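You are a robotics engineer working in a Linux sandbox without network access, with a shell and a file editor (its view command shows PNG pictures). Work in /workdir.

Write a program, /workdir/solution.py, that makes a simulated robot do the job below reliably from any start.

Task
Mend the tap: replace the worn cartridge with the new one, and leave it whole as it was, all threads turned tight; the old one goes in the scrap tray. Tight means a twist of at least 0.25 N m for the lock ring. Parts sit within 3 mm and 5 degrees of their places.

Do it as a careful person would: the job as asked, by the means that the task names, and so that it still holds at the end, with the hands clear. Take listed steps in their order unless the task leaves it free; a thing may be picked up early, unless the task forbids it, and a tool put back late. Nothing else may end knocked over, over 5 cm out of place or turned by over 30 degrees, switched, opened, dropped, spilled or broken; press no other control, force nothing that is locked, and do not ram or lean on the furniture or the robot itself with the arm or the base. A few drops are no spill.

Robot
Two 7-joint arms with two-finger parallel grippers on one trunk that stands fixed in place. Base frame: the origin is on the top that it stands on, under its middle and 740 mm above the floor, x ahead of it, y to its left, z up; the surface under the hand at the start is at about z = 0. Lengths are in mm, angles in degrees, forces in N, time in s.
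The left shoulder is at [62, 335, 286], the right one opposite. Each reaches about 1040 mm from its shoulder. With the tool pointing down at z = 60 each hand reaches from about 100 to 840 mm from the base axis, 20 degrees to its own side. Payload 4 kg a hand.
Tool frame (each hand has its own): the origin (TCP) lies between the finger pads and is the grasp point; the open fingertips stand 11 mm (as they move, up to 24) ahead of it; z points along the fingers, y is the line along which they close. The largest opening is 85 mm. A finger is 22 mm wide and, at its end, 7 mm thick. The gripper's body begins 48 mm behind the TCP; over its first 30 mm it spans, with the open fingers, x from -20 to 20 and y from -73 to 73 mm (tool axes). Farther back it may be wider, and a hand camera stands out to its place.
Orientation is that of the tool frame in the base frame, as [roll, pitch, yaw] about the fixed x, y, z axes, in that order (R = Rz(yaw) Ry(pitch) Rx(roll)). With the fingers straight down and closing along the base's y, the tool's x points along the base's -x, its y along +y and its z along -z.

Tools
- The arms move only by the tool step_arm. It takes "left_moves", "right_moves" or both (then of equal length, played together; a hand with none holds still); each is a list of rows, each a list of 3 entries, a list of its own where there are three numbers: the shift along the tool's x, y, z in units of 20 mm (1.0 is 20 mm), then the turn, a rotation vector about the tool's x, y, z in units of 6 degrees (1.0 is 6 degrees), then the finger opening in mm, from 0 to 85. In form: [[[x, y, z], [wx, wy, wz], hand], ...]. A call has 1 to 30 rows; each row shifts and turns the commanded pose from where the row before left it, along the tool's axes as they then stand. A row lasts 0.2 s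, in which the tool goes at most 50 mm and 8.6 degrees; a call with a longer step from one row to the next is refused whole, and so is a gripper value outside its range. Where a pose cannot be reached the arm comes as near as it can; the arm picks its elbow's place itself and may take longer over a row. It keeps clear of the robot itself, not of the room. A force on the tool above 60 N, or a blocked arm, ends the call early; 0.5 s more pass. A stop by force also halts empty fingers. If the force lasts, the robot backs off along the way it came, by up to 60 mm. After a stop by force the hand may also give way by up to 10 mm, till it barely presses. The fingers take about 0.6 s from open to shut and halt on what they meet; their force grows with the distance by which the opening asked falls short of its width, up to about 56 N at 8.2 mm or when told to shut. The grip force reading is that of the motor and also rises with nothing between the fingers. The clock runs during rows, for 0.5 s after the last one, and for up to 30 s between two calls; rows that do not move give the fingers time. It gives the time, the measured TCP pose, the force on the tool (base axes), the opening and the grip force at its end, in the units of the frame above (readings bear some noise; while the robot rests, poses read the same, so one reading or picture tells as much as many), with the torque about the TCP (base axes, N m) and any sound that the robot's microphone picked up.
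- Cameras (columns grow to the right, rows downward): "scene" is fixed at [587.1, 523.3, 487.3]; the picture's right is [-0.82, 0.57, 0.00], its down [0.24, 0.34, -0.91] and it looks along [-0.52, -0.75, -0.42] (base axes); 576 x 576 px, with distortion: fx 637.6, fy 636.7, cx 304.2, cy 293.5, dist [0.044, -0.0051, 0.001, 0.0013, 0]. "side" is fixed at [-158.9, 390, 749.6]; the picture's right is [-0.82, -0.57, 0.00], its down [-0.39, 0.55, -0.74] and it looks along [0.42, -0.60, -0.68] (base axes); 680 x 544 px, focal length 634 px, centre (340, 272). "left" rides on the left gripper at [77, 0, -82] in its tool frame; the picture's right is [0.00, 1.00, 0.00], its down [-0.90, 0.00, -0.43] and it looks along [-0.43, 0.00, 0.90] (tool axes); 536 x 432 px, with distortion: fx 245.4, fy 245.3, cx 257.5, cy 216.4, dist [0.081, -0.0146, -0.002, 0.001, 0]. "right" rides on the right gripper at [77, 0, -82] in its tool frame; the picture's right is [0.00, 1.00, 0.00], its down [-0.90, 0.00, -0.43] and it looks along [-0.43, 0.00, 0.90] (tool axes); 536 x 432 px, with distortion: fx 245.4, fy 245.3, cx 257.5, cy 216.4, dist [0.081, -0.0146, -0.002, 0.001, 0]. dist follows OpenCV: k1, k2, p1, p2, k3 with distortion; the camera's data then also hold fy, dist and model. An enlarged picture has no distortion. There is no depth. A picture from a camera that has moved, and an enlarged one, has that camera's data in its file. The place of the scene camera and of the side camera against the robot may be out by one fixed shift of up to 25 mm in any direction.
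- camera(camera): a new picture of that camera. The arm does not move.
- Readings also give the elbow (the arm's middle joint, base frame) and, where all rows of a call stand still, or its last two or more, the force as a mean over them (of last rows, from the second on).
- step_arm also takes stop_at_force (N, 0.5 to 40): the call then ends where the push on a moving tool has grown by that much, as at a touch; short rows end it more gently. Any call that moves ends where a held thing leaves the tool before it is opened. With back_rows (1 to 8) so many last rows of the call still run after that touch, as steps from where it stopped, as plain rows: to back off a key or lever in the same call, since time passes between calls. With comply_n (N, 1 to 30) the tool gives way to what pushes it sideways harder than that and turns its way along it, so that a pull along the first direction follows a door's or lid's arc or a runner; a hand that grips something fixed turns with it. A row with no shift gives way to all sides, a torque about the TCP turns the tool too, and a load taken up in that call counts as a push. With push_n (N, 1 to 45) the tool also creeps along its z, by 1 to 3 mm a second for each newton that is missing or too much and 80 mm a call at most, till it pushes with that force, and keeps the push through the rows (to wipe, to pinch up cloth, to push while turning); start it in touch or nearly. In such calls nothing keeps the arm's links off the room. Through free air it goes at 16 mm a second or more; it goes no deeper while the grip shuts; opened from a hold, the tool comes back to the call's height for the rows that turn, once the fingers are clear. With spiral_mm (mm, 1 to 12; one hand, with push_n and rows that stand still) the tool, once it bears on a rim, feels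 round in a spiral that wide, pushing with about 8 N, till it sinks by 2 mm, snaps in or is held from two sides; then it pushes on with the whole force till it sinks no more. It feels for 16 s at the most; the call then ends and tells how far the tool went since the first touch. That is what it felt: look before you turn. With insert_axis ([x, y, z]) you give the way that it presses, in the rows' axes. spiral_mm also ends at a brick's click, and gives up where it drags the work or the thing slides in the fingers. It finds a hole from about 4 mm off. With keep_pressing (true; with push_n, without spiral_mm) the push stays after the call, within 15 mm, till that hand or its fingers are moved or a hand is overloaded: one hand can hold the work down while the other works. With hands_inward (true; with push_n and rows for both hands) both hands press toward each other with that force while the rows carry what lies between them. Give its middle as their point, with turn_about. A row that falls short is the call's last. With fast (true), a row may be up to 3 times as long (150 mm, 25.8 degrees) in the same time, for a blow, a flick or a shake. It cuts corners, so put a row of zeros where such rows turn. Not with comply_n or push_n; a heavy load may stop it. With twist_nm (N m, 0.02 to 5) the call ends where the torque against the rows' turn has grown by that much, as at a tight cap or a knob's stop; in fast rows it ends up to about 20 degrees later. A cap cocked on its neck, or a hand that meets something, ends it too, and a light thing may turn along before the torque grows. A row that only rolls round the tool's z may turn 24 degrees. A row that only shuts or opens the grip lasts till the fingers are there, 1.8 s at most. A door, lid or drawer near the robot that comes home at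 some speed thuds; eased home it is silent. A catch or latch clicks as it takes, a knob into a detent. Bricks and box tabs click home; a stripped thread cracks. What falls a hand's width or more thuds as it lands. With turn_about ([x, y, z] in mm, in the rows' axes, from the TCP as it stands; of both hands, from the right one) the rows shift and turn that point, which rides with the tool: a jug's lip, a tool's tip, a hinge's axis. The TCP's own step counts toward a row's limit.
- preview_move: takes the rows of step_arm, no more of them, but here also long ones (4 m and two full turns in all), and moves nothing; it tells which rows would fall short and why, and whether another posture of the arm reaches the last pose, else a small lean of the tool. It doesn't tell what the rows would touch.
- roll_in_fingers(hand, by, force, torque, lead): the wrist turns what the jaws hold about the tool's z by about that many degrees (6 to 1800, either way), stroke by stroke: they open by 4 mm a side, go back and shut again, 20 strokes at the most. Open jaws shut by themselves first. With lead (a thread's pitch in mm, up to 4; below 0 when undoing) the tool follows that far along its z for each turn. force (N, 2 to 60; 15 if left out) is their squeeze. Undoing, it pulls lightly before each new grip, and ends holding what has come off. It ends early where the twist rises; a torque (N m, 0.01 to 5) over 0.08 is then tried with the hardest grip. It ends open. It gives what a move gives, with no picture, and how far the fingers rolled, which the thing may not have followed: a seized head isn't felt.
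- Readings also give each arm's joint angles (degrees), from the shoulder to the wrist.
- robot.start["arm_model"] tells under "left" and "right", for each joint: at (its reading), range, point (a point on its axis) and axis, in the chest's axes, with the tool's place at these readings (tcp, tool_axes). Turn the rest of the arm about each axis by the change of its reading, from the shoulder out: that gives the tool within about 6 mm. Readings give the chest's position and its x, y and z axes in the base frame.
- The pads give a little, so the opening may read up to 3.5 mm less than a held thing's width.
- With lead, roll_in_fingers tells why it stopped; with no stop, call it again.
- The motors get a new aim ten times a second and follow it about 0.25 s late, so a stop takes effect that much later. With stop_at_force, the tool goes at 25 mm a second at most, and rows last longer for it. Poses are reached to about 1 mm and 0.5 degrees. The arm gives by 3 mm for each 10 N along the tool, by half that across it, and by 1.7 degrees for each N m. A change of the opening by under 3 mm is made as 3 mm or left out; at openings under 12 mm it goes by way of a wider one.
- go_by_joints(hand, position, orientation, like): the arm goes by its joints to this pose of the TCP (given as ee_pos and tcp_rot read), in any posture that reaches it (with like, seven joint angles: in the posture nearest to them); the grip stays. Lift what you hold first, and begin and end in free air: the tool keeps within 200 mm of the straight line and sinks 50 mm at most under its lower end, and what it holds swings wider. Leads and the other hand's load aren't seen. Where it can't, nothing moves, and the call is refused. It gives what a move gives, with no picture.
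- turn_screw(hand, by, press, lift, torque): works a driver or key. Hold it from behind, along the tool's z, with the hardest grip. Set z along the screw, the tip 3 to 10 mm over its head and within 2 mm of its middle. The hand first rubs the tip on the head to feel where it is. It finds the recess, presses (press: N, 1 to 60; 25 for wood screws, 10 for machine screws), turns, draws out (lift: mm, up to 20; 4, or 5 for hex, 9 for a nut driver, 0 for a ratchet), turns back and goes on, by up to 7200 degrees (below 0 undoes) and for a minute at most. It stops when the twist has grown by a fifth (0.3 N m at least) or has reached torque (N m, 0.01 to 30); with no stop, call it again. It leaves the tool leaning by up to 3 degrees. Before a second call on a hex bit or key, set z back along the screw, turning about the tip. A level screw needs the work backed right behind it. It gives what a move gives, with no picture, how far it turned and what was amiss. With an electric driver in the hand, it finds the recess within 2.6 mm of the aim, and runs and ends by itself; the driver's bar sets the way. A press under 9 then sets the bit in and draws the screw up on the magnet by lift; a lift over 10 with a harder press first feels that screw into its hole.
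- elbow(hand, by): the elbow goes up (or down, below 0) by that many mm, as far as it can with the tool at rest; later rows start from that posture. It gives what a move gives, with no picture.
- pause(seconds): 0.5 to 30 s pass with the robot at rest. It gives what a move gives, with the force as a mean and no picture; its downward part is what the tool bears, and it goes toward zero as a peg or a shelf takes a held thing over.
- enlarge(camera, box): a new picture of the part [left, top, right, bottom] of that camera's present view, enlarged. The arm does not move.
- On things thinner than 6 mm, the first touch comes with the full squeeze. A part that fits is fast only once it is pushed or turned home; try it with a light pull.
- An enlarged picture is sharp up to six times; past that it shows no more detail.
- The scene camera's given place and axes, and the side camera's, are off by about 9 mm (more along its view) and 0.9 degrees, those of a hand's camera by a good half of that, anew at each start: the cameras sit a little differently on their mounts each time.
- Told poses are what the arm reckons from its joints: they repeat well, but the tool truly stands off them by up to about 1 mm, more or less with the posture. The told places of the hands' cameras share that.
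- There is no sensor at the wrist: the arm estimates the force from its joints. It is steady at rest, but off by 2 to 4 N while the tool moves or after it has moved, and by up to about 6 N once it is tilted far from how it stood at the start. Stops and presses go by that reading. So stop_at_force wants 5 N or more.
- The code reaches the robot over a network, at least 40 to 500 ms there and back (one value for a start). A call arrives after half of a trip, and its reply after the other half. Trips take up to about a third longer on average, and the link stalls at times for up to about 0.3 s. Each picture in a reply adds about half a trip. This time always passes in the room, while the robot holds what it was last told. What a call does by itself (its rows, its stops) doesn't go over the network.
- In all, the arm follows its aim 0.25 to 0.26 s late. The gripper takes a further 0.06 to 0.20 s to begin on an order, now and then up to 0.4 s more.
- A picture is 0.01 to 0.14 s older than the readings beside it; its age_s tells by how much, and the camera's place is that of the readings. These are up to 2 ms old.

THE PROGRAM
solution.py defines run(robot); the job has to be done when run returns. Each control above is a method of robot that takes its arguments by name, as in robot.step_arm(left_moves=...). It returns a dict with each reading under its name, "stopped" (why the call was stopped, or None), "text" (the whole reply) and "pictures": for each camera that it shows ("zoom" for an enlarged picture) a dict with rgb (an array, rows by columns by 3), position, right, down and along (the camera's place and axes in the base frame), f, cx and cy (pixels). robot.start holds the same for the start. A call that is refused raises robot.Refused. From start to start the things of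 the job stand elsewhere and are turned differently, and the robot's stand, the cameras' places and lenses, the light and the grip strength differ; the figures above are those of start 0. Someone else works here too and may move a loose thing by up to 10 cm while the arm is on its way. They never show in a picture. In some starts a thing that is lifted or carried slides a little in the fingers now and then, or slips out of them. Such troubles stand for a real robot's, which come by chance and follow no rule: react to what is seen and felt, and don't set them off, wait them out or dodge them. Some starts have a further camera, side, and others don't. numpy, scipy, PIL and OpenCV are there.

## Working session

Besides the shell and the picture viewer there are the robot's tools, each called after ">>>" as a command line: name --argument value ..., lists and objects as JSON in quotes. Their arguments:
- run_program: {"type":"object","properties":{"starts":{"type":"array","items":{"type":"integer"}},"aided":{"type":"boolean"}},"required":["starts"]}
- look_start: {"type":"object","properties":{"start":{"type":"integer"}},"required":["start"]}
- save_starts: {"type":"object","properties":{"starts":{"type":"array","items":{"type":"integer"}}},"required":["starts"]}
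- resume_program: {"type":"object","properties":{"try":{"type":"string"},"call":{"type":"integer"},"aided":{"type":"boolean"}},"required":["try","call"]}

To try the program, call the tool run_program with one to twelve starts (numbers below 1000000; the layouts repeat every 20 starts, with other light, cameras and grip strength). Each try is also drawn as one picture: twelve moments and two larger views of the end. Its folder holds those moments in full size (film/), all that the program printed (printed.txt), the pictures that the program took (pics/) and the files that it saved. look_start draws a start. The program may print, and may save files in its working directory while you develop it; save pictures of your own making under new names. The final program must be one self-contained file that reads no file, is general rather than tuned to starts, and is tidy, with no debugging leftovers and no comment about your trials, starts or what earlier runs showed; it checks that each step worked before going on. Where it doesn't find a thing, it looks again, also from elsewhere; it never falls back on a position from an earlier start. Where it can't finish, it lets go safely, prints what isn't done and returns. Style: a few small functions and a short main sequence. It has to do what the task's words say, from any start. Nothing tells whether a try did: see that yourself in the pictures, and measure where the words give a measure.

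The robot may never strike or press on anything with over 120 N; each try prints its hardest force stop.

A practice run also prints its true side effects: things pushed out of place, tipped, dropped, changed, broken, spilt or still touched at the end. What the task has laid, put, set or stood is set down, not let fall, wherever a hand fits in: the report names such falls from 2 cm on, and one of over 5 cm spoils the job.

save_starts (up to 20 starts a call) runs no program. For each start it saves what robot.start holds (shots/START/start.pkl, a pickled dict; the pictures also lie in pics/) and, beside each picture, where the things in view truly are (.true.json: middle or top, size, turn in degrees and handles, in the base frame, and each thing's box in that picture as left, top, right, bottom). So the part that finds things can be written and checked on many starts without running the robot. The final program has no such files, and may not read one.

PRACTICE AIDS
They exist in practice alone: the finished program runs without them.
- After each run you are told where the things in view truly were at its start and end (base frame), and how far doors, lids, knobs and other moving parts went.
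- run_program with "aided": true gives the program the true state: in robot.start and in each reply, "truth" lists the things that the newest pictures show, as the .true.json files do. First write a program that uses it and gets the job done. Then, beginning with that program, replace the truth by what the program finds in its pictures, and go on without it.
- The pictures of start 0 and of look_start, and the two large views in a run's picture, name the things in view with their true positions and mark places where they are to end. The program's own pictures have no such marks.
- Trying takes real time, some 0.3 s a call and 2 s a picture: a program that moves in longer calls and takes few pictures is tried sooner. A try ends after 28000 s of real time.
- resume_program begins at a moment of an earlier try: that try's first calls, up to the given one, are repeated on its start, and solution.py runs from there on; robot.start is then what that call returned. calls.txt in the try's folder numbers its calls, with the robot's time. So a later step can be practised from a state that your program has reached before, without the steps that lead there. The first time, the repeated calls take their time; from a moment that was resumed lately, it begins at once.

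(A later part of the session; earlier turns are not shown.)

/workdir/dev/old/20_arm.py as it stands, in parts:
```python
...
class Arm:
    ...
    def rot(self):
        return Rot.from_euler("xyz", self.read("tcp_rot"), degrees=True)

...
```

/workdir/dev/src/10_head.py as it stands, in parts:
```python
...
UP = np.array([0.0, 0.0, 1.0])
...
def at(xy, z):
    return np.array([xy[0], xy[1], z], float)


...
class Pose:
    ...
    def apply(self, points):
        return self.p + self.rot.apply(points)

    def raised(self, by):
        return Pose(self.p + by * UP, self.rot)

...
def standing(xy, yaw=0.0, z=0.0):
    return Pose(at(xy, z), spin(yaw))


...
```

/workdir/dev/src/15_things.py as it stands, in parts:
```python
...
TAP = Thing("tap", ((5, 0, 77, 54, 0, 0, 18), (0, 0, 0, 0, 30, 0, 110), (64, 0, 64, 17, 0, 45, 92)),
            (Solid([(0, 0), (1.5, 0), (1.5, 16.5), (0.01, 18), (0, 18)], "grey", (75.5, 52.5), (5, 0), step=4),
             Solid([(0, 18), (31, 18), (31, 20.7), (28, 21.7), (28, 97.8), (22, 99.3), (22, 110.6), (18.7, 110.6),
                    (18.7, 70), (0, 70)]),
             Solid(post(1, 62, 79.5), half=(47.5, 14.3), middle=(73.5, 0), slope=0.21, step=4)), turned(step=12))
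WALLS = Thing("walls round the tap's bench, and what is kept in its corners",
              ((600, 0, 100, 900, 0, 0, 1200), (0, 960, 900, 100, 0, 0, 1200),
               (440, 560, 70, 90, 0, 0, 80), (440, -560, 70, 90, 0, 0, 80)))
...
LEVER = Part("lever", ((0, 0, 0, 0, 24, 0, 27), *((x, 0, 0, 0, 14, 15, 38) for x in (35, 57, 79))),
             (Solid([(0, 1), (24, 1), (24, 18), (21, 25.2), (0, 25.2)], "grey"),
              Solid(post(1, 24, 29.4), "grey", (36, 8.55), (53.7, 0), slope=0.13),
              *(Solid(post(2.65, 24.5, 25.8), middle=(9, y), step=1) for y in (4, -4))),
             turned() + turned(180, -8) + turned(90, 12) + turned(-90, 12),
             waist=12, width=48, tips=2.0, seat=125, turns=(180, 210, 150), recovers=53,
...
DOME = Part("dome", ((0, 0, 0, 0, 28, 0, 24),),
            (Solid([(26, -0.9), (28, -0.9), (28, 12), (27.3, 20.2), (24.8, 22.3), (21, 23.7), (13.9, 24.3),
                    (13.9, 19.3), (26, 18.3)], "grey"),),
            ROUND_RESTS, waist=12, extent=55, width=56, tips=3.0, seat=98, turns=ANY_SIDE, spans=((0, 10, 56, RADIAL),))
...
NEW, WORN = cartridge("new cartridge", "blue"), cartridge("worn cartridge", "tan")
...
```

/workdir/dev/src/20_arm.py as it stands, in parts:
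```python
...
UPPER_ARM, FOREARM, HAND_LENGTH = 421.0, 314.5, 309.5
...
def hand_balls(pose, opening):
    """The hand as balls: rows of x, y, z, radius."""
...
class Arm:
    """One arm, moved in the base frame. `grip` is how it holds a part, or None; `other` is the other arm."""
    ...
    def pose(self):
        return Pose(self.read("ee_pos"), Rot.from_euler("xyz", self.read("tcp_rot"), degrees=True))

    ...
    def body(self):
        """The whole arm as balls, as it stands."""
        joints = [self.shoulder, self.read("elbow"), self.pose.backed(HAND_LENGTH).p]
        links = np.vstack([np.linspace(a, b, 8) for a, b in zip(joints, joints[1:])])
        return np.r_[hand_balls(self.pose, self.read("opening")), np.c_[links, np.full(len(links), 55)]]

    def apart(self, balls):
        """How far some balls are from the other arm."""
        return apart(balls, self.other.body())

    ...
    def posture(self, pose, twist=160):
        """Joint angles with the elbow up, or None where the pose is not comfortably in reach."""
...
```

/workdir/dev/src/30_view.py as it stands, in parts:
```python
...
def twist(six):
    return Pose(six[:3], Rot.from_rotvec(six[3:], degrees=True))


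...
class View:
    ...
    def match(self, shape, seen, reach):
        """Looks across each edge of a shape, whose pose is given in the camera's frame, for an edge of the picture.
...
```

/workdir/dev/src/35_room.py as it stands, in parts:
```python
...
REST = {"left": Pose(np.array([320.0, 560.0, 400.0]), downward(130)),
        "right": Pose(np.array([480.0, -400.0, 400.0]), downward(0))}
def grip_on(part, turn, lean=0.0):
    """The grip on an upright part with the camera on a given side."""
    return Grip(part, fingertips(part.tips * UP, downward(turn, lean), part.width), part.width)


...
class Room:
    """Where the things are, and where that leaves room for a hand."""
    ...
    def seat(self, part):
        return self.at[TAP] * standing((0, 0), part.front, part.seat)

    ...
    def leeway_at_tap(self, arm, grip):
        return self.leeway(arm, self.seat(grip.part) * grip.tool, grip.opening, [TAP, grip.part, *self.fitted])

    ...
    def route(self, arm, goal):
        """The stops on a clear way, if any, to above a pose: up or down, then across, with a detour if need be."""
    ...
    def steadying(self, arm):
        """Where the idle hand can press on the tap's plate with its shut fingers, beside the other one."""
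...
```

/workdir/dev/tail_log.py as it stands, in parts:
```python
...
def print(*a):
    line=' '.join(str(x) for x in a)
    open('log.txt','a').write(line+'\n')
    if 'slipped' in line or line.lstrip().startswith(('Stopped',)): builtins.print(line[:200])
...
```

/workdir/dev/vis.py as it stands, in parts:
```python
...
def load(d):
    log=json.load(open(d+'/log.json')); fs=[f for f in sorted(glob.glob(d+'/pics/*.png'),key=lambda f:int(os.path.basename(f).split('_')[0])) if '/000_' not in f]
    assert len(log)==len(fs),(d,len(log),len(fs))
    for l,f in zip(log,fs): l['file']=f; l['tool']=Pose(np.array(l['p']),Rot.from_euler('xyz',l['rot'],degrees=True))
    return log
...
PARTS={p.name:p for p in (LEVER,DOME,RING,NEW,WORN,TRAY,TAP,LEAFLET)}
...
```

>>> run_program --starts '[202,241,243,245,248,250,252,255,256,258,259,240]' --aided true

```text
start 202: the program ran to its end; ended at 772 s after 405 calls; force stops 0; side effects: none; picture: runs/039_start202/film.png
truly, at the start (base frame, mm): new cartridge middle [7.0, -183.0, 36.0], turned -43.0 degrees; dome cover middle [190.0, -50.0, 110.0], turned -90.0 degrees; tap lever middle [190.0, -16.0, 144.0], turned -90.0 degrees; faucet scrap top [170.0, 195.0, 4.0], turned -90.0 degrees; leaflet middle [487.0, -97.0, 133.0], turned -78.0 degrees; tap body middle [190.0, -22.0, 55.0], turned -90.0 degrees; scrap tray middle [170.0, 195.0, 15.0], turned -90.0 degrees; small enamel tin middle [600.0, -570.0, 36.0], turned -77.0 degrees
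truly, at the end (base frame, mm): new cartridge middle [191.0, -49.0, 105.0], turned -90.0 degrees; dome cover middle [190.0, -50.0, 110.0], turned -90.0 degrees; tap lever middle [191.0, -16.0, 144.0], turned -92.0 degrees; worn cartridge middle [171.0, 195.0, 40.0], turned 0.0 degrees; faucet scrap top [170.0, 195.0, 4.0], turned -90.0 degrees; tap body middle [190.0, -22.0, 55.0], turned -90.0 degrees; leaflet middle [487.0, -97.0, 133.0], turned -78.0 degrees; scrap tray middle [170.0, 195.0, 15.0], turned -90.0 degrees

start 241: the program ran to its end; ended at 734 s after 410 calls; force stops 0; side effects: none; picture: runs/039_start241/film.png
truly, at the start (base frame, mm): new cartridge middle [140.0, -98.0, 36.0], turned 88.0 degrees; dome cover middle [290.0, 50.0, 110.0], turned -90.0 degrees; tap lever middle [290.0, 84.0, 144.0], turned -90.0 degrees; faucet scrap top [270.0, 295.0, 4.0], turned -90.0 degrees; leaflet middle [513.0, 62.0, 133.0], turned -93.0 degrees; tap body middle [290.0, 78.0, 55.0], turned -90.0 degrees; scrap tray middle [270.0, 295.0, 15.0], turned -90.0 degrees
truly, at the end (base frame, mm): new cartridge middle [291.0, 50.0, 105.0], turned -90.0 degrees; lock ring middle [290.0, 50.0, 107.0], turned -28.0 degrees; dome cover middle [290.0, 50.0, 110.0], turned -90.0 degrees; tap lever middle [290.0, 83.0, 144.0], turned -89.0 degrees; worn cartridge middle [270.0, 296.0, 40.0], turned 0.0 degrees; faucet scrap top [270.0, 295.0, 4.0], turned -90.0 degrees; tap body middle [290.0, 78.0, 55.0], turned -90.0 degrees; leaflet middle [513.0, 62.0, 133.0], turned -93.0 degrees; scrap tray middle [270.0, 295.0, 15.0], turned -90.0 degrees

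start 243: the program ran to its end; ended at 867 s after 478 calls; force stops 0; side effects: none; picture: runs/039_start243/film.png
truly, at the start (base frame, mm): new cartridge middle [172.0, 71.0, 36.0], turned 109.0 degrees; dome cover middle [290.0, 50.0, 110.0], turned -90.0 degrees; tap lever middle [290.0, 84.0, 144.0], turned -90.0 degrees; faucet scrap top [270.0, 295.0, 4.0], turned -90.0 degrees; leaflet middle [522.0, 46.0, 133.0], turned -106.0 degrees; scrap tray middle [270.0, 295.0, 15.0], turned -90.0 degrees; tap body middle [290.0, 78.0, 55.0], turned -90.0 degrees
truly, at the end (base frame, mm): new cartridge middle [292.0, 49.0, 106.0], turned -91.0 degrees; lock ring middle [291.0, 48.0, 107.0], turned -19.0 degrees; dome cover middle [291.0, 48.0, 110.0], turned -90.0 degrees; tap lever middle [292.0, 82.0, 144.0], turned -92.0 degrees; worn cartridge middle [269.0, 297.0, 40.0], turned 0.0 degrees; faucet scrap top [270.0, 295.0, 4.0], turned -90.0 degrees; tap body middle [291.0, 77.0, 55.0], turned -90.0 degrees; leaflet middle [522.0, 46.0, 133.0], turned -106.0 degrees; scrap tray middle [270.0, 295.0, 15.0], turned -90.0 degrees

start 245: the program ran to its end; ended at 964 s after 495 calls; force stops 0; side effects: none; picture: runs/039_start245/film.png
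truly, at the start (base frame, mm): new cartridge middle [249.0, -394.0, 36.0], turned -110.0 degrees; dome cover middle [240.0, -150.0, 110.0], turned -90.0 degrees; tap lever middle [240.0, -116.0, 144.0], turned -90.0 degrees; faucet scrap top [220.0, 95.0, 4.0], turned -90.0 degrees; leaflet middle [521.0, -97.0, 133.0], turned -96.0 degrees; small enamel tin middle [650.0, -670.0, 36.0], turned -77.0 degrees; tap body middle [240.0, -122.0, 55.0], turned -90.0 degrees
truly, at the end (base frame, mm): new cartridge middle [239.0, -152.0, 105.0], turned -92.0 degrees; lock ring middle [237.0, -152.0, 107.0], turned -142.0 degrees; dome cover middle [237.0, -152.0, 110.0], turned -92.0 degrees; tap lever middle [237.0, -118.0, 144.0], turned -90.0 degrees; worn cartridge middle [219.0, 97.0, 40.0], turned 0.0 degrees; faucet scrap top [220.0, 95.0, 4.0], turned -90.0 degrees; tap body middle [238.0, -124.0, 55.0], turned -92.0 degrees; leaflet middle [521.0, -97.0, 133.0], turned -96.0 degrees; scrap tray middle [220.0, 95.0, 15.0], turned -90.0 degrees
the lock ring slipped out of the fingers

start 248: the program ran to its end; ended at 1348 s after 615 calls; force stops 0; side effects: none; picture: runs/039_start248/film.png
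truly, at the start (base frame, mm): new cartridge middle [256.0, -310.0, 36.0], turned -26.0 degrees; dome cover middle [240.0, -150.0, 110.0], turned -90.0 degrees; tap lever middle [240.0, -116.0, 144.0], turned -90.0 degrees; faucet scrap top [220.0, 95.0, 4.0], turned -90.0 degrees; leaflet middle [451.0, -51.0, 133.0], turned -90.0 degrees; tap body middle [240.0, -122.0, 55.0], turned -90.0 degrees
truly, at the end (base frame, mm): new cartridge middle [241.0, -150.0, 105.0], turned -90.0 degrees; dome cover middle [239.0, -150.0, 110.0], turned 133.0 degrees; tap lever middle [239.0, -117.0, 144.0], turned -90.0 degrees; worn cartridge middle [220.0, 96.0, 40.0], turned 0.0 degrees; faucet scrap top [220.0, 95.0, 4.0], turned -90.0 degrees; tap body middle [239.0, -122.0, 55.0], turned -90.0 degrees; leaflet middle [451.0, -51.0, 133.0], turned -90.0 degrees; scrap tray middle [220.0, 95.0, 15.0], turned -90.0 degrees
the new cartridge slipped out of the fingers
the dome slipped out of the fingers

start 250: the program ran to its end; ended at 806 s after 399 calls; force stops 0; side effects: none; picture: runs/039_start250/film.png
truly, at the start (base frame, mm): new cartridge middle [78.0, -175.0, 36.0], turned 115.0 degrees; dome cover middle [240.0, -100.0, 110.0], turned -90.0 degrees; tap lever middle [240.0, -66.0, 144.0], turned -90.0 degrees; faucet scrap top [220.0, 145.0, 4.0], turned -90.0 degrees; leaflet middle [508.0, -186.0, 133.0], turned -93.0 degrees; tap body middle [240.0, -72.0, 55.0], turned -90.0 degrees
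truly, at the end (base frame, mm): new cartridge middle [241.0, -103.0, 105.0], turned -90.0 degrees; lock ring middle [240.0, -104.0, 107.0], turned -24.0 degrees; dome cover middle [240.0, -104.0, 110.0], turned -91.0 degrees; tap lever middle [239.0, -70.0, 144.0], turned -90.0 degrees; worn cartridge middle [220.0, 146.0, 40.0], turned 0.0 degrees; faucet scrap top [220.0, 145.0, 4.0], turned -90.0 degrees; tap body middle [240.0, -76.0, 55.0], turned -91.0 degrees; leaflet middle [508.0, -186.0, 133.0], turned -93.0 degrees; scrap tray middle [220.0, 145.0, 15.0], turned -90.0 degrees

start 252: the program ran to its end; ended at 792 s after 407 calls; force stops 0; side effects: none; picture: runs/039_start252/film.png
truly, at the start (base frame, mm): new cartridge middle [75.0, -94.0, 36.0], turned 113.0 degrees; dome cover middle [190.0, -100.0, 110.0], turned -90.0 degrees; tap lever middle [190.0, -66.0, 144.0], turned -90.0 degrees; faucet scrap top [170.0, 145.0, 4.0], turned -90.0 degrees; leaflet middle [439.0, -207.0, 133.0], turned -77.0 degrees; small enamel tin middle [600.0, -620.0, 36.0], turned -77.0 degrees
truly, at the end (base frame, mm): new cartridge middle [192.0, -99.0, 105.0], turned -89.0 degrees; lock ring middle [190.0, -100.0, 107.0], turned -30.0 degrees; dome cover middle [190.0, -100.0, 110.0], turned -90.0 degrees; tap lever middle [189.0, -66.0, 144.0], turned -88.0 degrees; worn cartridge middle [170.0, 145.0, 40.0], turned 0.0 degrees; faucet scrap top [170.0, 145.0, 4.0], turned -90.0 degrees; tap body middle [190.0, -72.0, 55.0], turned -90.0 degrees; leaflet middle [439.0, -207.0, 133.0], turned -77.0 degrees; scrap tray middle [170.0, 145.0, 15.0], turned -90.0 degrees

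start 255: the program ran to its end; ended at 897 s after 533 calls; force stops 0; side effects: none; picture: runs/039_start255/film.png
truly, at the start (base frame, mm): new cartridge middle [273.0, -88.0, 36.0], turned -11.0 degrees; dome cover middle [240.0, 50.0, 110.0], turned -90.0 degrees; tap lever middle [240.0, 84.0, 144.0], turned -90.0 degrees; faucet scrap top [220.0, 295.0, 4.0], turned -90.0 degrees; leaflet middle [418.0, -26.0, 133.0], turned -91.0 degrees; tap body middle [240.0, 78.0, 55.0], turned -90.0 degrees; masking tape middle [650.0, 570.0, 13.0], turned -103.0 degrees; scrap tray middle [220.0, 295.0, 15.0], turned -90.0 degrees
truly, at the end (base frame, mm): new cartridge middle [242.0, 50.0, 106.0], turned -90.0 degrees; lock ring middle [241.0, 49.0, 107.0], turned -23.0 degrees; dome cover middle [241.0, 49.0, 110.0], turned 2.0 degrees; tap lever middle [241.0, 83.0, 144.0], turned -90.0 degrees; worn cartridge middle [221.0, 294.0, 40.0], turned -150.0 degrees; faucet scrap top [220.0, 295.0, 4.0], turned -90.0 degrees; tap body middle [240.0, 77.0, 55.0], turned -90.0 degrees; leaflet middle [418.0, -26.0, 133.0], turned -91.0 degrees; scrap tray middle [220.0, 295.0, 15.0], turned -90.0 degrees
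the dome slipped out of the fingers
the lever slipped out of the fingers

start 256: the program ran to its end; ended at 874 s after 408 calls; force stops 0; side effects: none; picture: runs/039_start256/film.png
truly, at the start (base frame, mm): new cartridge middle [123.0, -245.0, 36.0], turned -121.0 degrees; dome cover middle [240.0, 0.0, 110.0], turned -90.0 degrees; tap lever middle [240.0, 34.0, 144.0], turned -90.0 degrees; faucet scrap top [220.0, 245.0, 4.0], turned -90.0 degrees; leaflet middle [521.0, 75.0, 133.0], turned -93.0 degrees; scrap tray middle [220.0, 245.0, 15.0], turned -90.0 degrees; tap body middle [240.0, 28.0, 55.0], turned -90.0 degrees
truly, at the end (base frame, mm): new cartridge middle [242.0, 0.0, 106.0], turned -91.0 degrees; dome cover middle [240.0, 0.0, 110.0], turned -91.0 degrees; tap lever middle [240.0, 34.0, 144.0], turned -89.0 degrees; worn cartridge middle [220.0, 245.0, 40.0], turned 0.0 degrees; faucet scrap top [220.0, 245.0, 4.0], turned -90.0 degrees; tap body middle [240.0, 28.0, 55.0], turned -90.0 degrees; leaflet middle [521.0, 75.0, 133.0], turned -93.0 degrees; scrap tray middle [220.0, 245.0, 15.0], turned -90.0 degrees
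the new cartridge slipped out of the fingers

start 258: the program ran to its end; ended at 890 s after 422 calls; force stops 0; side effects: none; picture: runs/039_start258/film.png
truly, at the start (base frame, mm): new cartridge middle [234.0, -319.0, 36.0], turned 14.0 degrees; dome cover middle [190.0, -50.0, 110.0], turned -90.0 degrees; tap lever middle [190.0, -16.0, 144.0], turned -90.0 degrees; faucet scrap top [170.0, 195.0, 4.0], turned -90.0 degrees; leaflet middle [480.0, -25.0, 133.0], turned -83.0 degrees
truly, at the end (base frame, mm): new cartridge middle [191.0, -50.0, 105.0], turned -90.0 degrees; dome cover middle [189.0, -50.0, 110.0], turned -91.0 degrees; tap lever middle [189.0, -17.0, 144.0], turned -89.0 degrees; worn cartridge middle [168.0, 194.0, 40.0], turned 90.0 degrees; faucet scrap top [170.0, 195.0, 4.0], turned -90.0 degrees; tap body middle [189.0, -22.0, 55.0], turned -90.0 degrees; leaflet middle [480.0, -25.0, 133.0], turned -83.0 degrees; scrap tray middle [170.0, 195.0, 15.0], turned -90.0 degrees

start 259: the program ran to its end; ended at 961 s after 450 calls; force stops 0; side effects: none; picture: runs/039_start259/film.png
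truly, at the start (base frame, mm): new cartridge middle [83.0, -154.0, 36.0], turned 92.0 degrees; dome cover middle [190.0, -150.0, 110.0], turned -90.0 degrees; tap lever middle [190.0, -116.0, 144.0], turned -90.0 degrees; faucet scrap top [170.0, 95.0, 4.0], turned -90.0 degrees; leaflet middle [419.0, -16.0, 133.0], turned -84.0 degrees; tap body middle [190.0, -122.0, 55.0], turned -90.0 degrees; small enamel tin middle [600.0, -670.0, 36.0], turned -77.0 degrees
truly, at the end (base frame, mm): new cartridge middle [189.0, -153.0, 106.0], turned -91.0 degrees; dome cover middle [187.0, -153.0, 110.0], turned -90.0 degrees; tap lever middle [187.0, -120.0, 144.0], turned -90.0 degrees; worn cartridge middle [169.0, 96.0, 40.0], turned 0.0 degrees; faucet scrap top [170.0, 95.0, 4.0], turned -90.0 degrees; tap body middle [187.0, -125.0, 55.0], turned -90.0 degrees; leaflet middle [419.0, -16.0, 133.0], turned -84.0 degrees; scrap tray middle [170.0, 95.0, 15.0], turned -90.0 degrees

start 240: the program ran to its end; ended at 803 s after 387 calls; force stops 0; side effects: none; picture: runs/039_start240/film.png
truly, at the start (base frame, mm): new cartridge middle [117.0, -151.0, 36.0], turned 156.0 degrees; dome cover middle [240.0, -100.0, 110.0], turned -90.0 degrees; tap lever middle [240.0, -66.0, 144.0], turned -90.0 degrees; faucet scrap top [220.0, 145.0, 4.0], turned -90.0 degrees; leaflet middle [512.0, -49.0, 133.0], turned -84.0 degrees; tap body middle [240.0, -72.0, 55.0], turned -90.0 degrees
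truly, at the end (base frame, mm): new cartridge middle [241.0, -100.0, 105.0], turned -91.0 degrees; dome cover middle [240.0, -100.0, 110.0], turned -90.0 degrees; tap lever middle [240.0, -66.0, 144.0], turned -90.0 degrees; worn cartridge middle [220.0, 147.0, 40.0], turned 0.0 degrees; faucet scrap top [220.0, 145.0, 4.0], turned -90.0 degrees; tap body middle [240.0, -72.0, 55.0], turned -90.0 degrees; leaflet middle [512.0, -49.0, 133.0], turned -84.0 degrees; scrap tray middle [220.0, 145.0, 15.0], turned -90.0 degrees
```

```bash
cd /workdir; sed -n '/^take_off.*lock ring/,$p' runs/039_start245/log.txt | grep -v -E "swing|measure_tap tap True" | sed -E 's/ +/ /g' | cut -c1-200 | grep -v -E "lever|worn|scrap" | head -70; python3 - <<'E'
import json,glob
for d in sorted(glob.glob('/workdir/runs/039_*')+glob.glob('/workdir/runs/037_*')):
    log=json.load(open(d+'/log.json'))
    a=[l['truth'].get('lock ring') for l in log if 'lock ring' in l['fitted'] and l['truth'].get('lock ring')]
    tw=[l.split('}')[1] for l in open(d+'/log.txt') if "twist_nm': 0.35" in l]
    print(d[-8:],(a[0]['yaw'],a[0]['foot_top_z']),(a[-1]['yaw'],a[-1]['foot_top_z']),[t.strip() for t in tw])
E
```

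```text
take_off 303.4 call 139 lock ring
park 408.6 call 181
 !! 409.8 [ 238.3 -151.1 203.5] ['stopped in row 1 (right hand): the held thing left the tool; the commanded pose is now the measured one']
the lock ring slipped out of the fingers
retrieve 409.8 call 182 lock ring
 inspect lock ring at [ 238.3 -151.1 7. ] 0.33 -34 [ 219.9 -138.4 33.9 142.5 108.1] err [ -17.1 13.6 -72.1 -141.5] cpu 7 pic 27
 inspect lock ring at [ 370.4 -435. 20. ] 0.13 -62 [ 355.9 -457.4 8.3 15.6 74.4] err [ 118.9 -305.4 -97.7 91.6] cpu 7 pic 33
 inspect lock ring at [ 491. -465. 20.] 0.2 -43 [ 478.8 -481.8 -2.4 -0.3 0.1] err [ 241.8 -329.8 -108.4 75.7] cpu 6 pic 36
 inspect lock ring at [ 276.6 -175. 20. ] 0.32 -30 [ 264.4 -145.8 52.4 -65.4 89.9] err [ 27.4 6.2 -53.6 10.6] cpu 9 pic 39
 inspect lock ring at [ 222.9 -175. 20. ] 0.32 -31 [ 245. -151.4 7.6 24.6 89.7] err [ 8. 0.6 -98.4 100.6] cpu 8 pic 42
 inspect lock ring at [ 238.2 -150.8 125. ] 0.87 285 [ 236.1 -152.1 106.4 29.7 0.4] err [ -0.9 -0.1 0.4 105.7] cpu 9 pic 45
pick_up 596.0 call 278 lock ring
 grasp lock ring width 50 turn 0 lean 0 world lean 0 direct True leeway 9 righted 0 cpu 0
 measure lock ring True 0.87 [ 236.5 -152.4 106.4 29.2 0. ] err [ -0.5 -0.4 0.4 105.2] cpu 0 pic 48
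park 615.2 call 285
 grip lock ring 0.89 [ 258.2 -540.4 44. 89.9 0.1] err [ -0.8 -0.4 -0. 104.9] slid [-0.1 -0.8 0.9] cpu 0 pic 49
set_down 628.4 call 290 [ 260. -540. 0. 89.7] 
 632.1 {'stop_at_force': 6.0} [ 261.1 -540.7 23.3] 90 [-0.4 -0.8 1.9] 0.05
 measure lock ring True 0.95 [ 260.1 -540.3 0. 89.6 0. ] err [ -0.9 -0.3 0. 104.6] cpu 0 pic 50
set_down 673.4 call 325 [218.8 94.5 4. 90. ] 
 677.6 {'stop_at_force': 6.0} [219.9 94.1 84.3] 90 [1.9 1. 1.5] 0.11
pick_up 680.3 call 330 new cartridge
 grasp new cartridge width 10 turn 0 lean 10 world lean 10 direct True leeway 66 righted 0 cpu 0
 measure new cartridge True 0.89 [ 246.7 -393.6 0. -19.9 0. ] err [-1. -0. 0. 0.1] cpu 0 pic 56
fit 697.0 call 339
 grip new cartridge 0.91 [ 216.3 -152.5 173.1 -0.9 0.6] err [-1.4 0.4 0.1 0.1] slid [ 0.1 -0.1 0.3] cpu 0 pic 59
 715.0 {'stop_at_force': 6.0} [ 240.3 -152.1 171.3] -2 [1.1 0.4 2.3] 0.16
 718.0 {'stop_at_force': 25} [ 240.3 -151.8 151.5] -2 [-0.6 0.2 0.2] 0.05
 720.8 {'stop_at_force': 25} [ 240.6 -151.6 150.1] -2 [0. 0. 2.6] 0.04
pick_up 723.5 call 358 lock ring
 grasp lock ring width 50 turn 0 lean 0 world lean 0 direct True leeway 48 righted 0 cpu 0
 measure lock ring True 0.94 [ 260.1 -540.5 0. 89.5 0. ] err [ -0.9 -0.5 0. 104.5] cpu 0 pic 60
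fit 745.6 call 368
 grip lock ring 0.93 [ 253.2 -159.9 200.3 160.8 0.2] err [ -0.8 -0.9 -0.7 109.8] slid [ 0.2 -0.6 -0.1] cpu 0 pic 63
 764.8 {'stop_at_force': 6.0} [ 236.8 -152.3 127.9] 161 [-0.2 -1.2 0.8] 0.23
 862.3 {'twist_nm': 0.35} [ 237.2 -152.3 122.8] -7 [1. 0.9 0.6] -0.14
pick_up 866.5 call 426 dome
 grasp dome width 56 turn 0 lean 0 world lean 0 direct True leeway 35 righted 0 cpu 0
 measure dome True 0.92 [ 460.6 -479.5 0. 90.9 0. ] err [-1.4 0.5 0. 0.9] cpu 0 pic 64
fit 880.5 call 433
 grip dome 0.78 [ 235.5 -172.1 198.6 89.2 0.1] err [-0.5 -0.1 -0.4 1.2] slid [-0.2 -0.8 0.7] cpu 0 pic 67
 893.6 {'stop_at_force': 6.0} [ 236.6 -151.8 122.2] 88 [ 2.8 -0.6 1.4] 0.05
press 893.6 call 442 dome [ 236.1 -152.3 120.6 88.1]
 899.8 {'stop_at_force': 6.0} [ 236.6 -152.1 146.7] 88 [1.5 0.3 4.2] -0.03
 heard snap 906.6
fit 926.3 call 464
 945.0 {'stop_at_force': 6.0} [ 236.8 -152.8 149.4] -89 [0.1 0.9 2.2] 0.04
 951.4 {'stop_at_force': 6.0} [ 236.3 -152.3 175.4] -89 [0.6 0.3 1.2] 0.17
 heard snap 959.9
withdraw 961.1 call 493
start202 (-90.0, [100.0, 115.0]) (-90.0, [100.0, 115.0]) []
start212 (-90.0, [100.0, 115.0]) (-37.0, [100.0, 115.0]) ['[ 187.9 -101.5  122.4] 12 [-0.3  1.1  1.7] -0.2']
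start213 (-90.0, [100.0, 115.0]) (-152.0, [100.0, 115.0]) ['[289.3  47.1 126.9] 106 [-0.2 -1.2 -0.6] -0.01', '[289.4  46.6 122.8] 98 [ 0.  -1.9  0.7] -0.11']
start214 (-90.0, [100.0, 115.0]) (-24.0, [100.0, 115.0]) ['[289.9  -1.6 127.5] 140 [-1.3 -0.9 -0.5] 0.08', '[289.9  -1.9 126.1] 104 [-1.6 -0.4 -0.8] 0.15', '[290.5  -1.8 123. ] 145 [-2.8 -1.5 -0.5] 0.04']
start215 (-90.0, [100.0, 115.0]) (-35.0, [100.0, 115.0]) ['[236.9  46.9 127.9] 135 [ 1.8 -0.5  0.2] 0.0', '[237.2  46.5 123.7] 18 [ 0.8  1.6 -0.1] 0.15', '[237.7  46.6 123.1] 36 [ 1.1  0.8 -0.4] 0.04']
start216 (-90.0, [100.0, 115.0]) (-29.0, [100.0, 115.0]) ['[240.4   0.1 127.7] 8 [1.4 0.1 1.7] 0.01', '[239.4  -0.3 126.9] 8 [ 0.8 -1.6  1.9] 0.09', '[239.6  -0.5 123.2] -28 [ 0.6 -1.3  3.7] 0.18', '[239.7  -0.3 122.6] 162 [-1.3 -1.3  5.5] -0.24']
start217 (-90.0, [100.0, 115.0]) (-30.0, [100.0, 115.0]) ['[289.4 -51.  122.6] -6 [1.2 1.2 3.8] -0.49']
start218 (-90.0, [100.0, 115.0]) (-47.0, [100.0, 115.0]) ['[191.4 -51.5 127.9] 147 [-0.8  1.6  0.9] -0.01', '[192.3 -50.1 122.8] 45 [-0.4  0.5  0. ] -0.55']
start219 (-90.0, [100.0, 115.0]) (-29.0, [100.0, 115.0]) ['[ 185.2 -153.7  123.4] 0 [-2.1 -0.5  0.7] -0.12']
start222 (-90.0, [100.0, 115.0]) (-38.0, [100.0, 115.0]) ['[189.8 -50.1 124.8] 151 [-1.3 -1.5  3.8] -0.23', '[190.2 -50.  122.8] 67 [-0.1 -0.8  0.6] -0.23']
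start227 (-90.0, [100.0, 115.0]) (-29.0, [100.0, 115.0]) ['[ 289.3 -151.3  122.5] -15 [-0.2  0.2  1.6] -0.61']
start230 (-90.0, [100.0, 115.0]) (73.0, [100.0, 115.0]) ['[ 237.6 -103.9  122.4] 8 [-0.6  1.1 -0.5] -0.31']
start202 (-90.0, [100.0, 115.0]) (-34.0, [100.0, 115.0]) ['[188.6 -50.8 123. ] 13 [-0.2 -0.6 -1. ] -0.22']
start240 (-90.0, [100.0, 115.0]) (-27.0, [100.0, 115.0]) ['[ 239.8 -100.   125.7] 108 [ 0.8 -0.6  0.8] 0.11', '[239.8 -99.8 123.4] 84 [ 0.4 -0.2 -1.1] -0.18']
start241 (-90.0, [100.0, 115.0]) (-28.0, [100.0, 115.0]) ['[289.5  49.8 125.5] -48 [ 1.7  2.5 -1.3] 0.21', '[289.7  49.4 123.3] 19 [ 0.7 -0.8 -0.3] -0.29']
start243 (-90.0, [100.0, 115.0]) (-19.0, [100.0, 115.0]) ['[290.3  47.9 128.1] 49 [ 0.  -0.5 -0.7] 0.22', '[290.4  47.6 126.7] 54 [-0.8 -0.2  0.7] 0.06', '[290.9  48.2 122.6] 72 [-3.3 -0.2 -0.8] 0.0']
start245 (-90.0, [100.0, 115.0]) (-142.0, [100.0, 115.0]) ['[ 237.2 -152.3  122.8] -7 [1.  0.9 0.6] -0.14']
start248 (-90.0, [100.0, 115.0]) (-30.0, [100.0, 115.0]) ['[ 239.5 -150.6  122.6] -7 [-2.5  1.9 -0.6] -0.24']
start250 (-90.0, [100.0, 115.0]) (-24.0, [100.0, 115.0]) ['[ 238.  -103.5  122.8] -1 [0.7 0.6 0.5] -0.39']
start252 (-90.0, [100.0, 115.0]) (-30.0, [100.0, 115.0]) ['[190.1 -99.6 123.4] 6 [-2.3 -0.4 -0.2] -0.25']
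start255 (-90.0, [100.0, 115.0]) (-23.0, [100.0, 115.0]) ['[240.9  49.7 122.7] 108 [ 0.2 -0.3  1.1] 0.16', '[241.3  49.4 122.8] 134 [ 1.8 -0.3 -1. ] 0.03']
start256 (-90.0, [100.0, 115.0]) (-30.0, [100.0, 115.0]) ['[240.4  -0.5 123. ] 8 [0.2 0.4 0.5] -0.47']
start258 (-90.0, [100.0, 115.0]) (-32.0, [100.0, 115.0]) ['[189.1 -50.4 122.7] 13 [-1.1  2.1  0.7] -0.32']
start259 (-90.0, [100.0, 115.0]) (-28.0, [100.0, 115.0]) ['[ 187.4 -153.5  122.9] 10 [-0.2  3.9  0.5] -0.49']
```

```bash
cd /workdir; python3 - <<'E'
import re,glob,ast,collections,numpy as np
for f in sorted(glob.glob('runs/02[45]*/log.txt')+glob.glob('runs/03[379]*/log.txt')):
    step=''; slipped=-99
    for l in open(f):
        if re.match(r'(take_off|pick_up|park|scrap|fit|retrieve|shove)',l): step=l.strip()
        m=re.match(r'\s+MOVED ([\d.]+) (.*?) (\[.*?\]) \S+ -> (\[.*?\]) \S+ (\S+) hand \[(.*?)\]',l)
        if m:
            a,b=np.array(ast.literal_eval(m[3])),np.array(ast.literal_eval(m[4])); h=np.array(m[6].split(),float)
            if np.linalg.norm(a-b)>15 and abs(a[2]-b[2])<1 and not step.startswith('retrieve'): print(f[5:17],m[1],m[2],a,b,m[5],'hand dist',round(np.linalg.norm(h-a)),'|',step)
S=collections.defaultdict(list)
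for f in sorted(glob.glob('runs/03[379]*/log.txt')):
    for l in open(f):
        m=re.match(r'\s+(measure_tap tap|measure [a-z ]+?|calibrate|grip [a-z ]+?) (True |False )?([\d.]+) \[',l)
        if m: S[m[1]].append(float(m[3]))
for k,v in S.items(): print(k,len(v),sorted(v)[:9])
E
```

```text
025_start100 598.8 dome cover [ 330. -390.   12.] [ 292. -355.   12.] 0 hand dist 17 | pick_up 584.2 call 318 dome
025_start104 526.0 lock ring [ 361. -460.    8.] [ 278. -439.    8.] 0 hand dist 49 | pick_up 518.2 call 274 lock ring
025_start117 603.0 tap lever [ 362. -246.   18.] [ 335. -312.   18.] 0 hand dist 53 | pick_up 598.2 call 319 lever
033_start201 586.0 lock ring [ 459. -320.    8.] [ 435. -401.    8.] 0 hand dist 14 | pick_up 574.1 call 254 lock ring
033_start203 752.3 dome cover [ 252. -118.   12.] [ 188. -158.   12.] 0 hand dist 10 | pick_up 736.4 call 395 dome
033_start208 530.3 lock ring [ 501. -440.    8.] [ 439. -488.    8.] 0 hand dist 15 | pick_up 519.7 call 232 lock ring
033_start210 631.5 dome cover [ 380. -561.   12.] [ 407. -499.   12.] 0 hand dist 11 | pick_up 615.5 call 291 dome
037_start215 742.9 tap lever [ 334. -339.   18.] [ 297. -317.   18.] 0 hand dist 429 | pick_up 727.4 call 396 lever
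037_start219 904.2 tap lever [ 380. -367.   18.] [ 482. -363.   18.] 0 hand dist 33 | pick_up 888.9 call 425 lever
037_start230 588.8 lock ring [ 181. -581.    8.] [  97. -541.    8.] 0 hand dist 15 | pick_up 568.8 call 289 lock ring
039_start248 1178.8 tap lever [ 379. -408.   18.] [ 472. -446.   18.] 0 hand dist 35 | pick_up 1162.6 call 522 lever
calibrate 108 [0.67, 0.67, 0.68, 0.68, 0.69, 0.69, 0.69, 0.69, 0.69]
measure_tap tap 287 [0.52, 0.55, 0.56, 0.6, 0.63, 0.64, 0.64, 0.68, 0.68]
grip lever 71 [0.54, 0.59, 0.61, 0.67, 0.72, 0.72, 0.74, 0.75, 0.75]
measure lever 78 [0.03, 0.06, 0.11, 0.56, 0.58, 0.6, 0.62, 0.62, 0.62]
grip dome 72 [0.7, 0.7, 0.71, 0.72, 0.73, 0.73, 0.73, 0.74, 0.75]
measure dome 79 [0.36, 0.54, 0.79, 0.81, 0.82, 0.83, 0.87, 0.89, 0.91]
grip lock ring 71 [0.79, 0.82, 0.83, 0.83, 0.83, 0.83, 0.83, 0.83, 0.83]
measure lock ring 77 [0.81, 0.87, 0.89, 0.9, 0.93, 0.93, 0.93, 0.93, 0.93]
grip worn cartridge 36 [0.8, 0.82, 0.83, 0.84, 0.84, 0.85, 0.86, 0.86, 0.86]
measure scrap tray 36 [0.71, 0.71, 0.73, 0.74, 0.74, 0.75, 0.75, 0.75, 0.75]
measure worn cartridge 36 [0.76, 0.77, 0.77, 0.77, 0.78, 0.78, 0.79, 0.8, 0.8]
measure new cartridge 48 [0.39, 0.61, 0.67, 0.67, 0.7, 0.74, 0.77, 0.79, 0.8]
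grip new cartridge 38 [0.79, 0.82, 0.83, 0.84, 0.85, 0.86, 0.87, 0.87, 0.88]
```

```bash
cd /workdir; python3 -c "
import numpy as np,scipy; from scipy.spatial.transform import Rotation as R; print(scipy.__version__, R.identity().apply(np.zeros((0,3))).shape)"; python3 - <<'E'
import json,glob
for d in ['039_start250','037_start219','037_start230','039_start259','037_start215','037_start213','039_start245','037_start212']:
    log=json.load(open('/workdir/runs/'+d+'/log.json')); out=[]; last=None
    for l in log:
        t=l['truth'].get('tap body')
        if t:
            c=(*[int(x) for x in t['centre'][:2]],int(t['yaw']))
            if c!=last: out.append((l['tag'][:26],l['load'] and l['load'][:4],len(l['fitted']),c)); last=c
    print(d,sum(l.startswith('steady') for l in open('/workdir/runs/'+d+'/log.txt')),*out,sep='\n    ')
E
```

```text
1.16.1 (0, 3)
039_start250
    0
    ('', None, 4, (240, -72, -90))
    ('measure_grip:lever', 'leve', 3, (240, -74, -90))
    ('measure_grip:worn cartridg', 'worn', 0, (240, -76, -91))
037_start219
    1
    ('', None, 4, (190, -122, -90))
    ('measure_tap:tap', None, 4, (189, -124, -90))
    ('measure_grip:lock ring', 'lock', 1, (187, -126, -91))
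037_start230
    1
    ('', None, 4, (240, -72, -90))
    ('measure_tap:tap', None, 4, (238, -75, -90))
    ('measure_grip:lock ring', 'lock', 1, (238, -76, -90))
039_start259
    1
    ('', None, 4, (190, -122, -90))
    ('measure_tap:tap', None, 4, (188, -124, -90))
    ('measure_grip:lock ring', 'lock', 1, (187, -125, -90))
037_start215
    0
    ('', None, 4, (240, 78, -90))
    ('measure_grip:lever', 'leve', 3, (238, 75, -90))
    ('measure:dome', None, 2, (238, 74, -90))
    ('measure:lever', None, 3, (238, 75, -90))
037_start213
    0
    ('', None, 4, (290, 78, -90))
    ('measure_grip:lever', 'leve', 3, (289, 75, -90))
039_start245
    0
    ('', None, 4, (240, -122, -90))
    ('measure_grip:dome', 'dome', 2, (239, -122, -90))
    ('inspect:lock ring', None, 1, (238, -124, -91))
    ('measure:dome', None, 2, (238, -124, -92))
037_start212
    0
    ('', None, 4, (190, -72, -90))
    ('search:lever', None, 3, (189, -73, -90))
    ('measure_grip:lock ring', 'lock', 1, (188, -74, -92))
```

```bash
cd /workdir; export OMP_NUM_THREADS=1 OPENBLAS_NUM_THREADS=1; grep -c "^steady" runs/02[45]*/log.txt runs/03[379]*/log.txt | grep -v ":0" | xargs; cat > v/st.py <<'E'
import sys; sys.path.insert(0,'/workdir/dev')
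from vis import *
class L: reading={}
def arm(side,pose,other=None,grip=None):
    a=Arm(L,side); a.other=other; a.grip=grip
    j=a.posture(pose,180) or [0]*7
    el=a.shoulder+UPPER_ARM*Rot.from_euler('ZY',[a.sign*j[0],j[1]],degrees=True).apply(UP)
    L.reading.update({f'{side}_ee_pos':pose.p,f'{side}_tcp_rot':pose.rot.as_euler('xyz',degrees=True),f'{side}_joint angles':j,f'{side}_opening':85,f'{side}_elbow':el}); return a
seen=set()
for d in sorted(glob.glob('/workdir/runs/03[37]_*')):
    n=int(d.split('start')[1])%20
    if n in seen: continue
    seen.add(n)
    log=json.load(open(d+'/log.json')); out=[]
    for part in (LEVER,DOME,WORN):
        l=[l for l in log if l['tag']=='measure_tap:tap' and l['fitted'] and l['fitted'][-1]==part.name and not l['load']][0]
        room=Room(); room.at.update({PARTS[k]:twist(np.array(v)) for k,v in l['at'].items() if k in PARTS}); room.fitted=[PARTS[k] for k in l['fitted']]; room.at[WALLS]=standing(room.at[TAP].p)
        left=arm('left',REST['left']); right=arm('right',REST['right'],left)
        g=max((grip_on(part,t) for t in part.turns),key=lambda g:min(room.leeway_at_tap(right,g),20))
        right=arm('right',room.seat(part)*g.tool,left); left.other=right
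        try: pose=room.steadying(left)
        except Trouble: out.append('NONE'); continue
        rest=arm('right',REST['right'],left); left.other=rest; left.opening=0; r1=bool(room.route(left,pose.raised(110)))
        left=arm('left',pose,rest); rest.other=left; L.reading['left_opening']=0; rest.opening=g.opening
        g2=max((grip_on(part,t) for t in part.turns),key=lambda g:min(room.leeway_at_tap(rest,g),20))
        r2=bool(room.route(rest,(room.seat(part)*g.tool).raised(75)))
        out.append((r1,r2,round(apart(hand_balls(room.seat(part)*g.tool,g.opening),left.body()))))
    print(n,out,flush=True)
E
python3 v/st.py
```

```text
runs/025_start104/log.txt:1 runs/025_start105/log.txt:1 runs/025_start107/log.txt:1 runs/025_start118/log.txt:1 runs/025_start120/log.txt:1 runs/025_start122/log.txt:1 runs/033_start203/log.txt:1 runs/037_start219/log.txt:1 runs/037_start230/log.txt:1 runs/039_start243/log.txt:1 runs/039_start255/log.txt:1 runs/039_start259/log.txt:1
0 [(True, True, 27), (True, True, 42), (True, True, 30)]
1 [(True, True, 36), (True, True, 19), (True, True, 50)]
2 [(True, True, 27), (True, True, 43), (True, True, 31)]
3 [(True, True, 50), (True, True, 42), (True, True, 50)]
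4 [(True, True, 27), (True, True, 30), (True, True, 33)]
5 [(True, True, 29), (True, True, 35), (True, True, 32)]
6 [(True, True, 29), (True, True, 18), (True, True, 33)]
7 [(True, True, 47), (True, True, 35), (True, True, 68)]
8 [(True, True, 29), (True, True, 23), (True, True, 32)]
9 [(True, True, 41), (True, True, 31), (True, True, 33)]
10 [(True, True, 68), (True, True, 51), (True, True, 78)]
11 [(True, True, 19), (True, True, 40), (True, True, 27)]
12 [(True, True, 76), (True, True, 59), (True, True, 32)]
13 [(True, True, 27), (True, True, 42), (True, True, 50)]
14 [(True, True, 29), (True, True, 35), (True, True, 33)]
15 [(True, True, 16), 'NONE', (True, True, 32)]
16 [(True, True, 47), (True, True, 35), (True, True, 62)]
17 [(True, True, 27), (True, True, 30), (True, True, 50)]
18 [(True, True, 47), (True, True, 35), (True, True, 62)]
19 [(True, True, 29), (True, True, 18), (True, True, 32)]
```

```bash
cd /workdir && ls && ls dev dev/src && wc -l dev/src/* && cat dev/build.sh
```

```text
__pycache__
dev
pics
runs
shots
solution.py
start0
v
dev:
base_solution.py
brief.sh
build.sh
build_truth.sh
bundle.py
exp1.py
fake.py
kin.py
lib0.py
mk.sh
old
src
sub.py
tail_drop.py
tail_lever.py
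tail_log.py
tail_seat.py
tail_shove.py
tail_truth.py
tile.py
vis.py

dev/src:
10_head.py
12_shapes.py
15_things.py
20_arm.py
30_view.py
35_room.py
40_eyes.py
50_job.py
  101 dev/src/10_head.py
   82 dev/src/12_shapes.py
  114 dev/src/15_things.py
  225 dev/src/20_arm.py
  228 dev/src/30_view.py
  221 dev/src/35_room.py
  198 dev/src/40_eyes.py
  373 dev/src/50_job.py
 1542 total
# usage: build.sh [log [extra files]]
cd /workdir; cat dev/src/[1-5]*.py > solution.py
if [ "$1" = log ]; then shift; cat dev/tail_log.py "$@" >> solution.py; fi
python3 -m py_compile solution.py && wc -l solution.py
```

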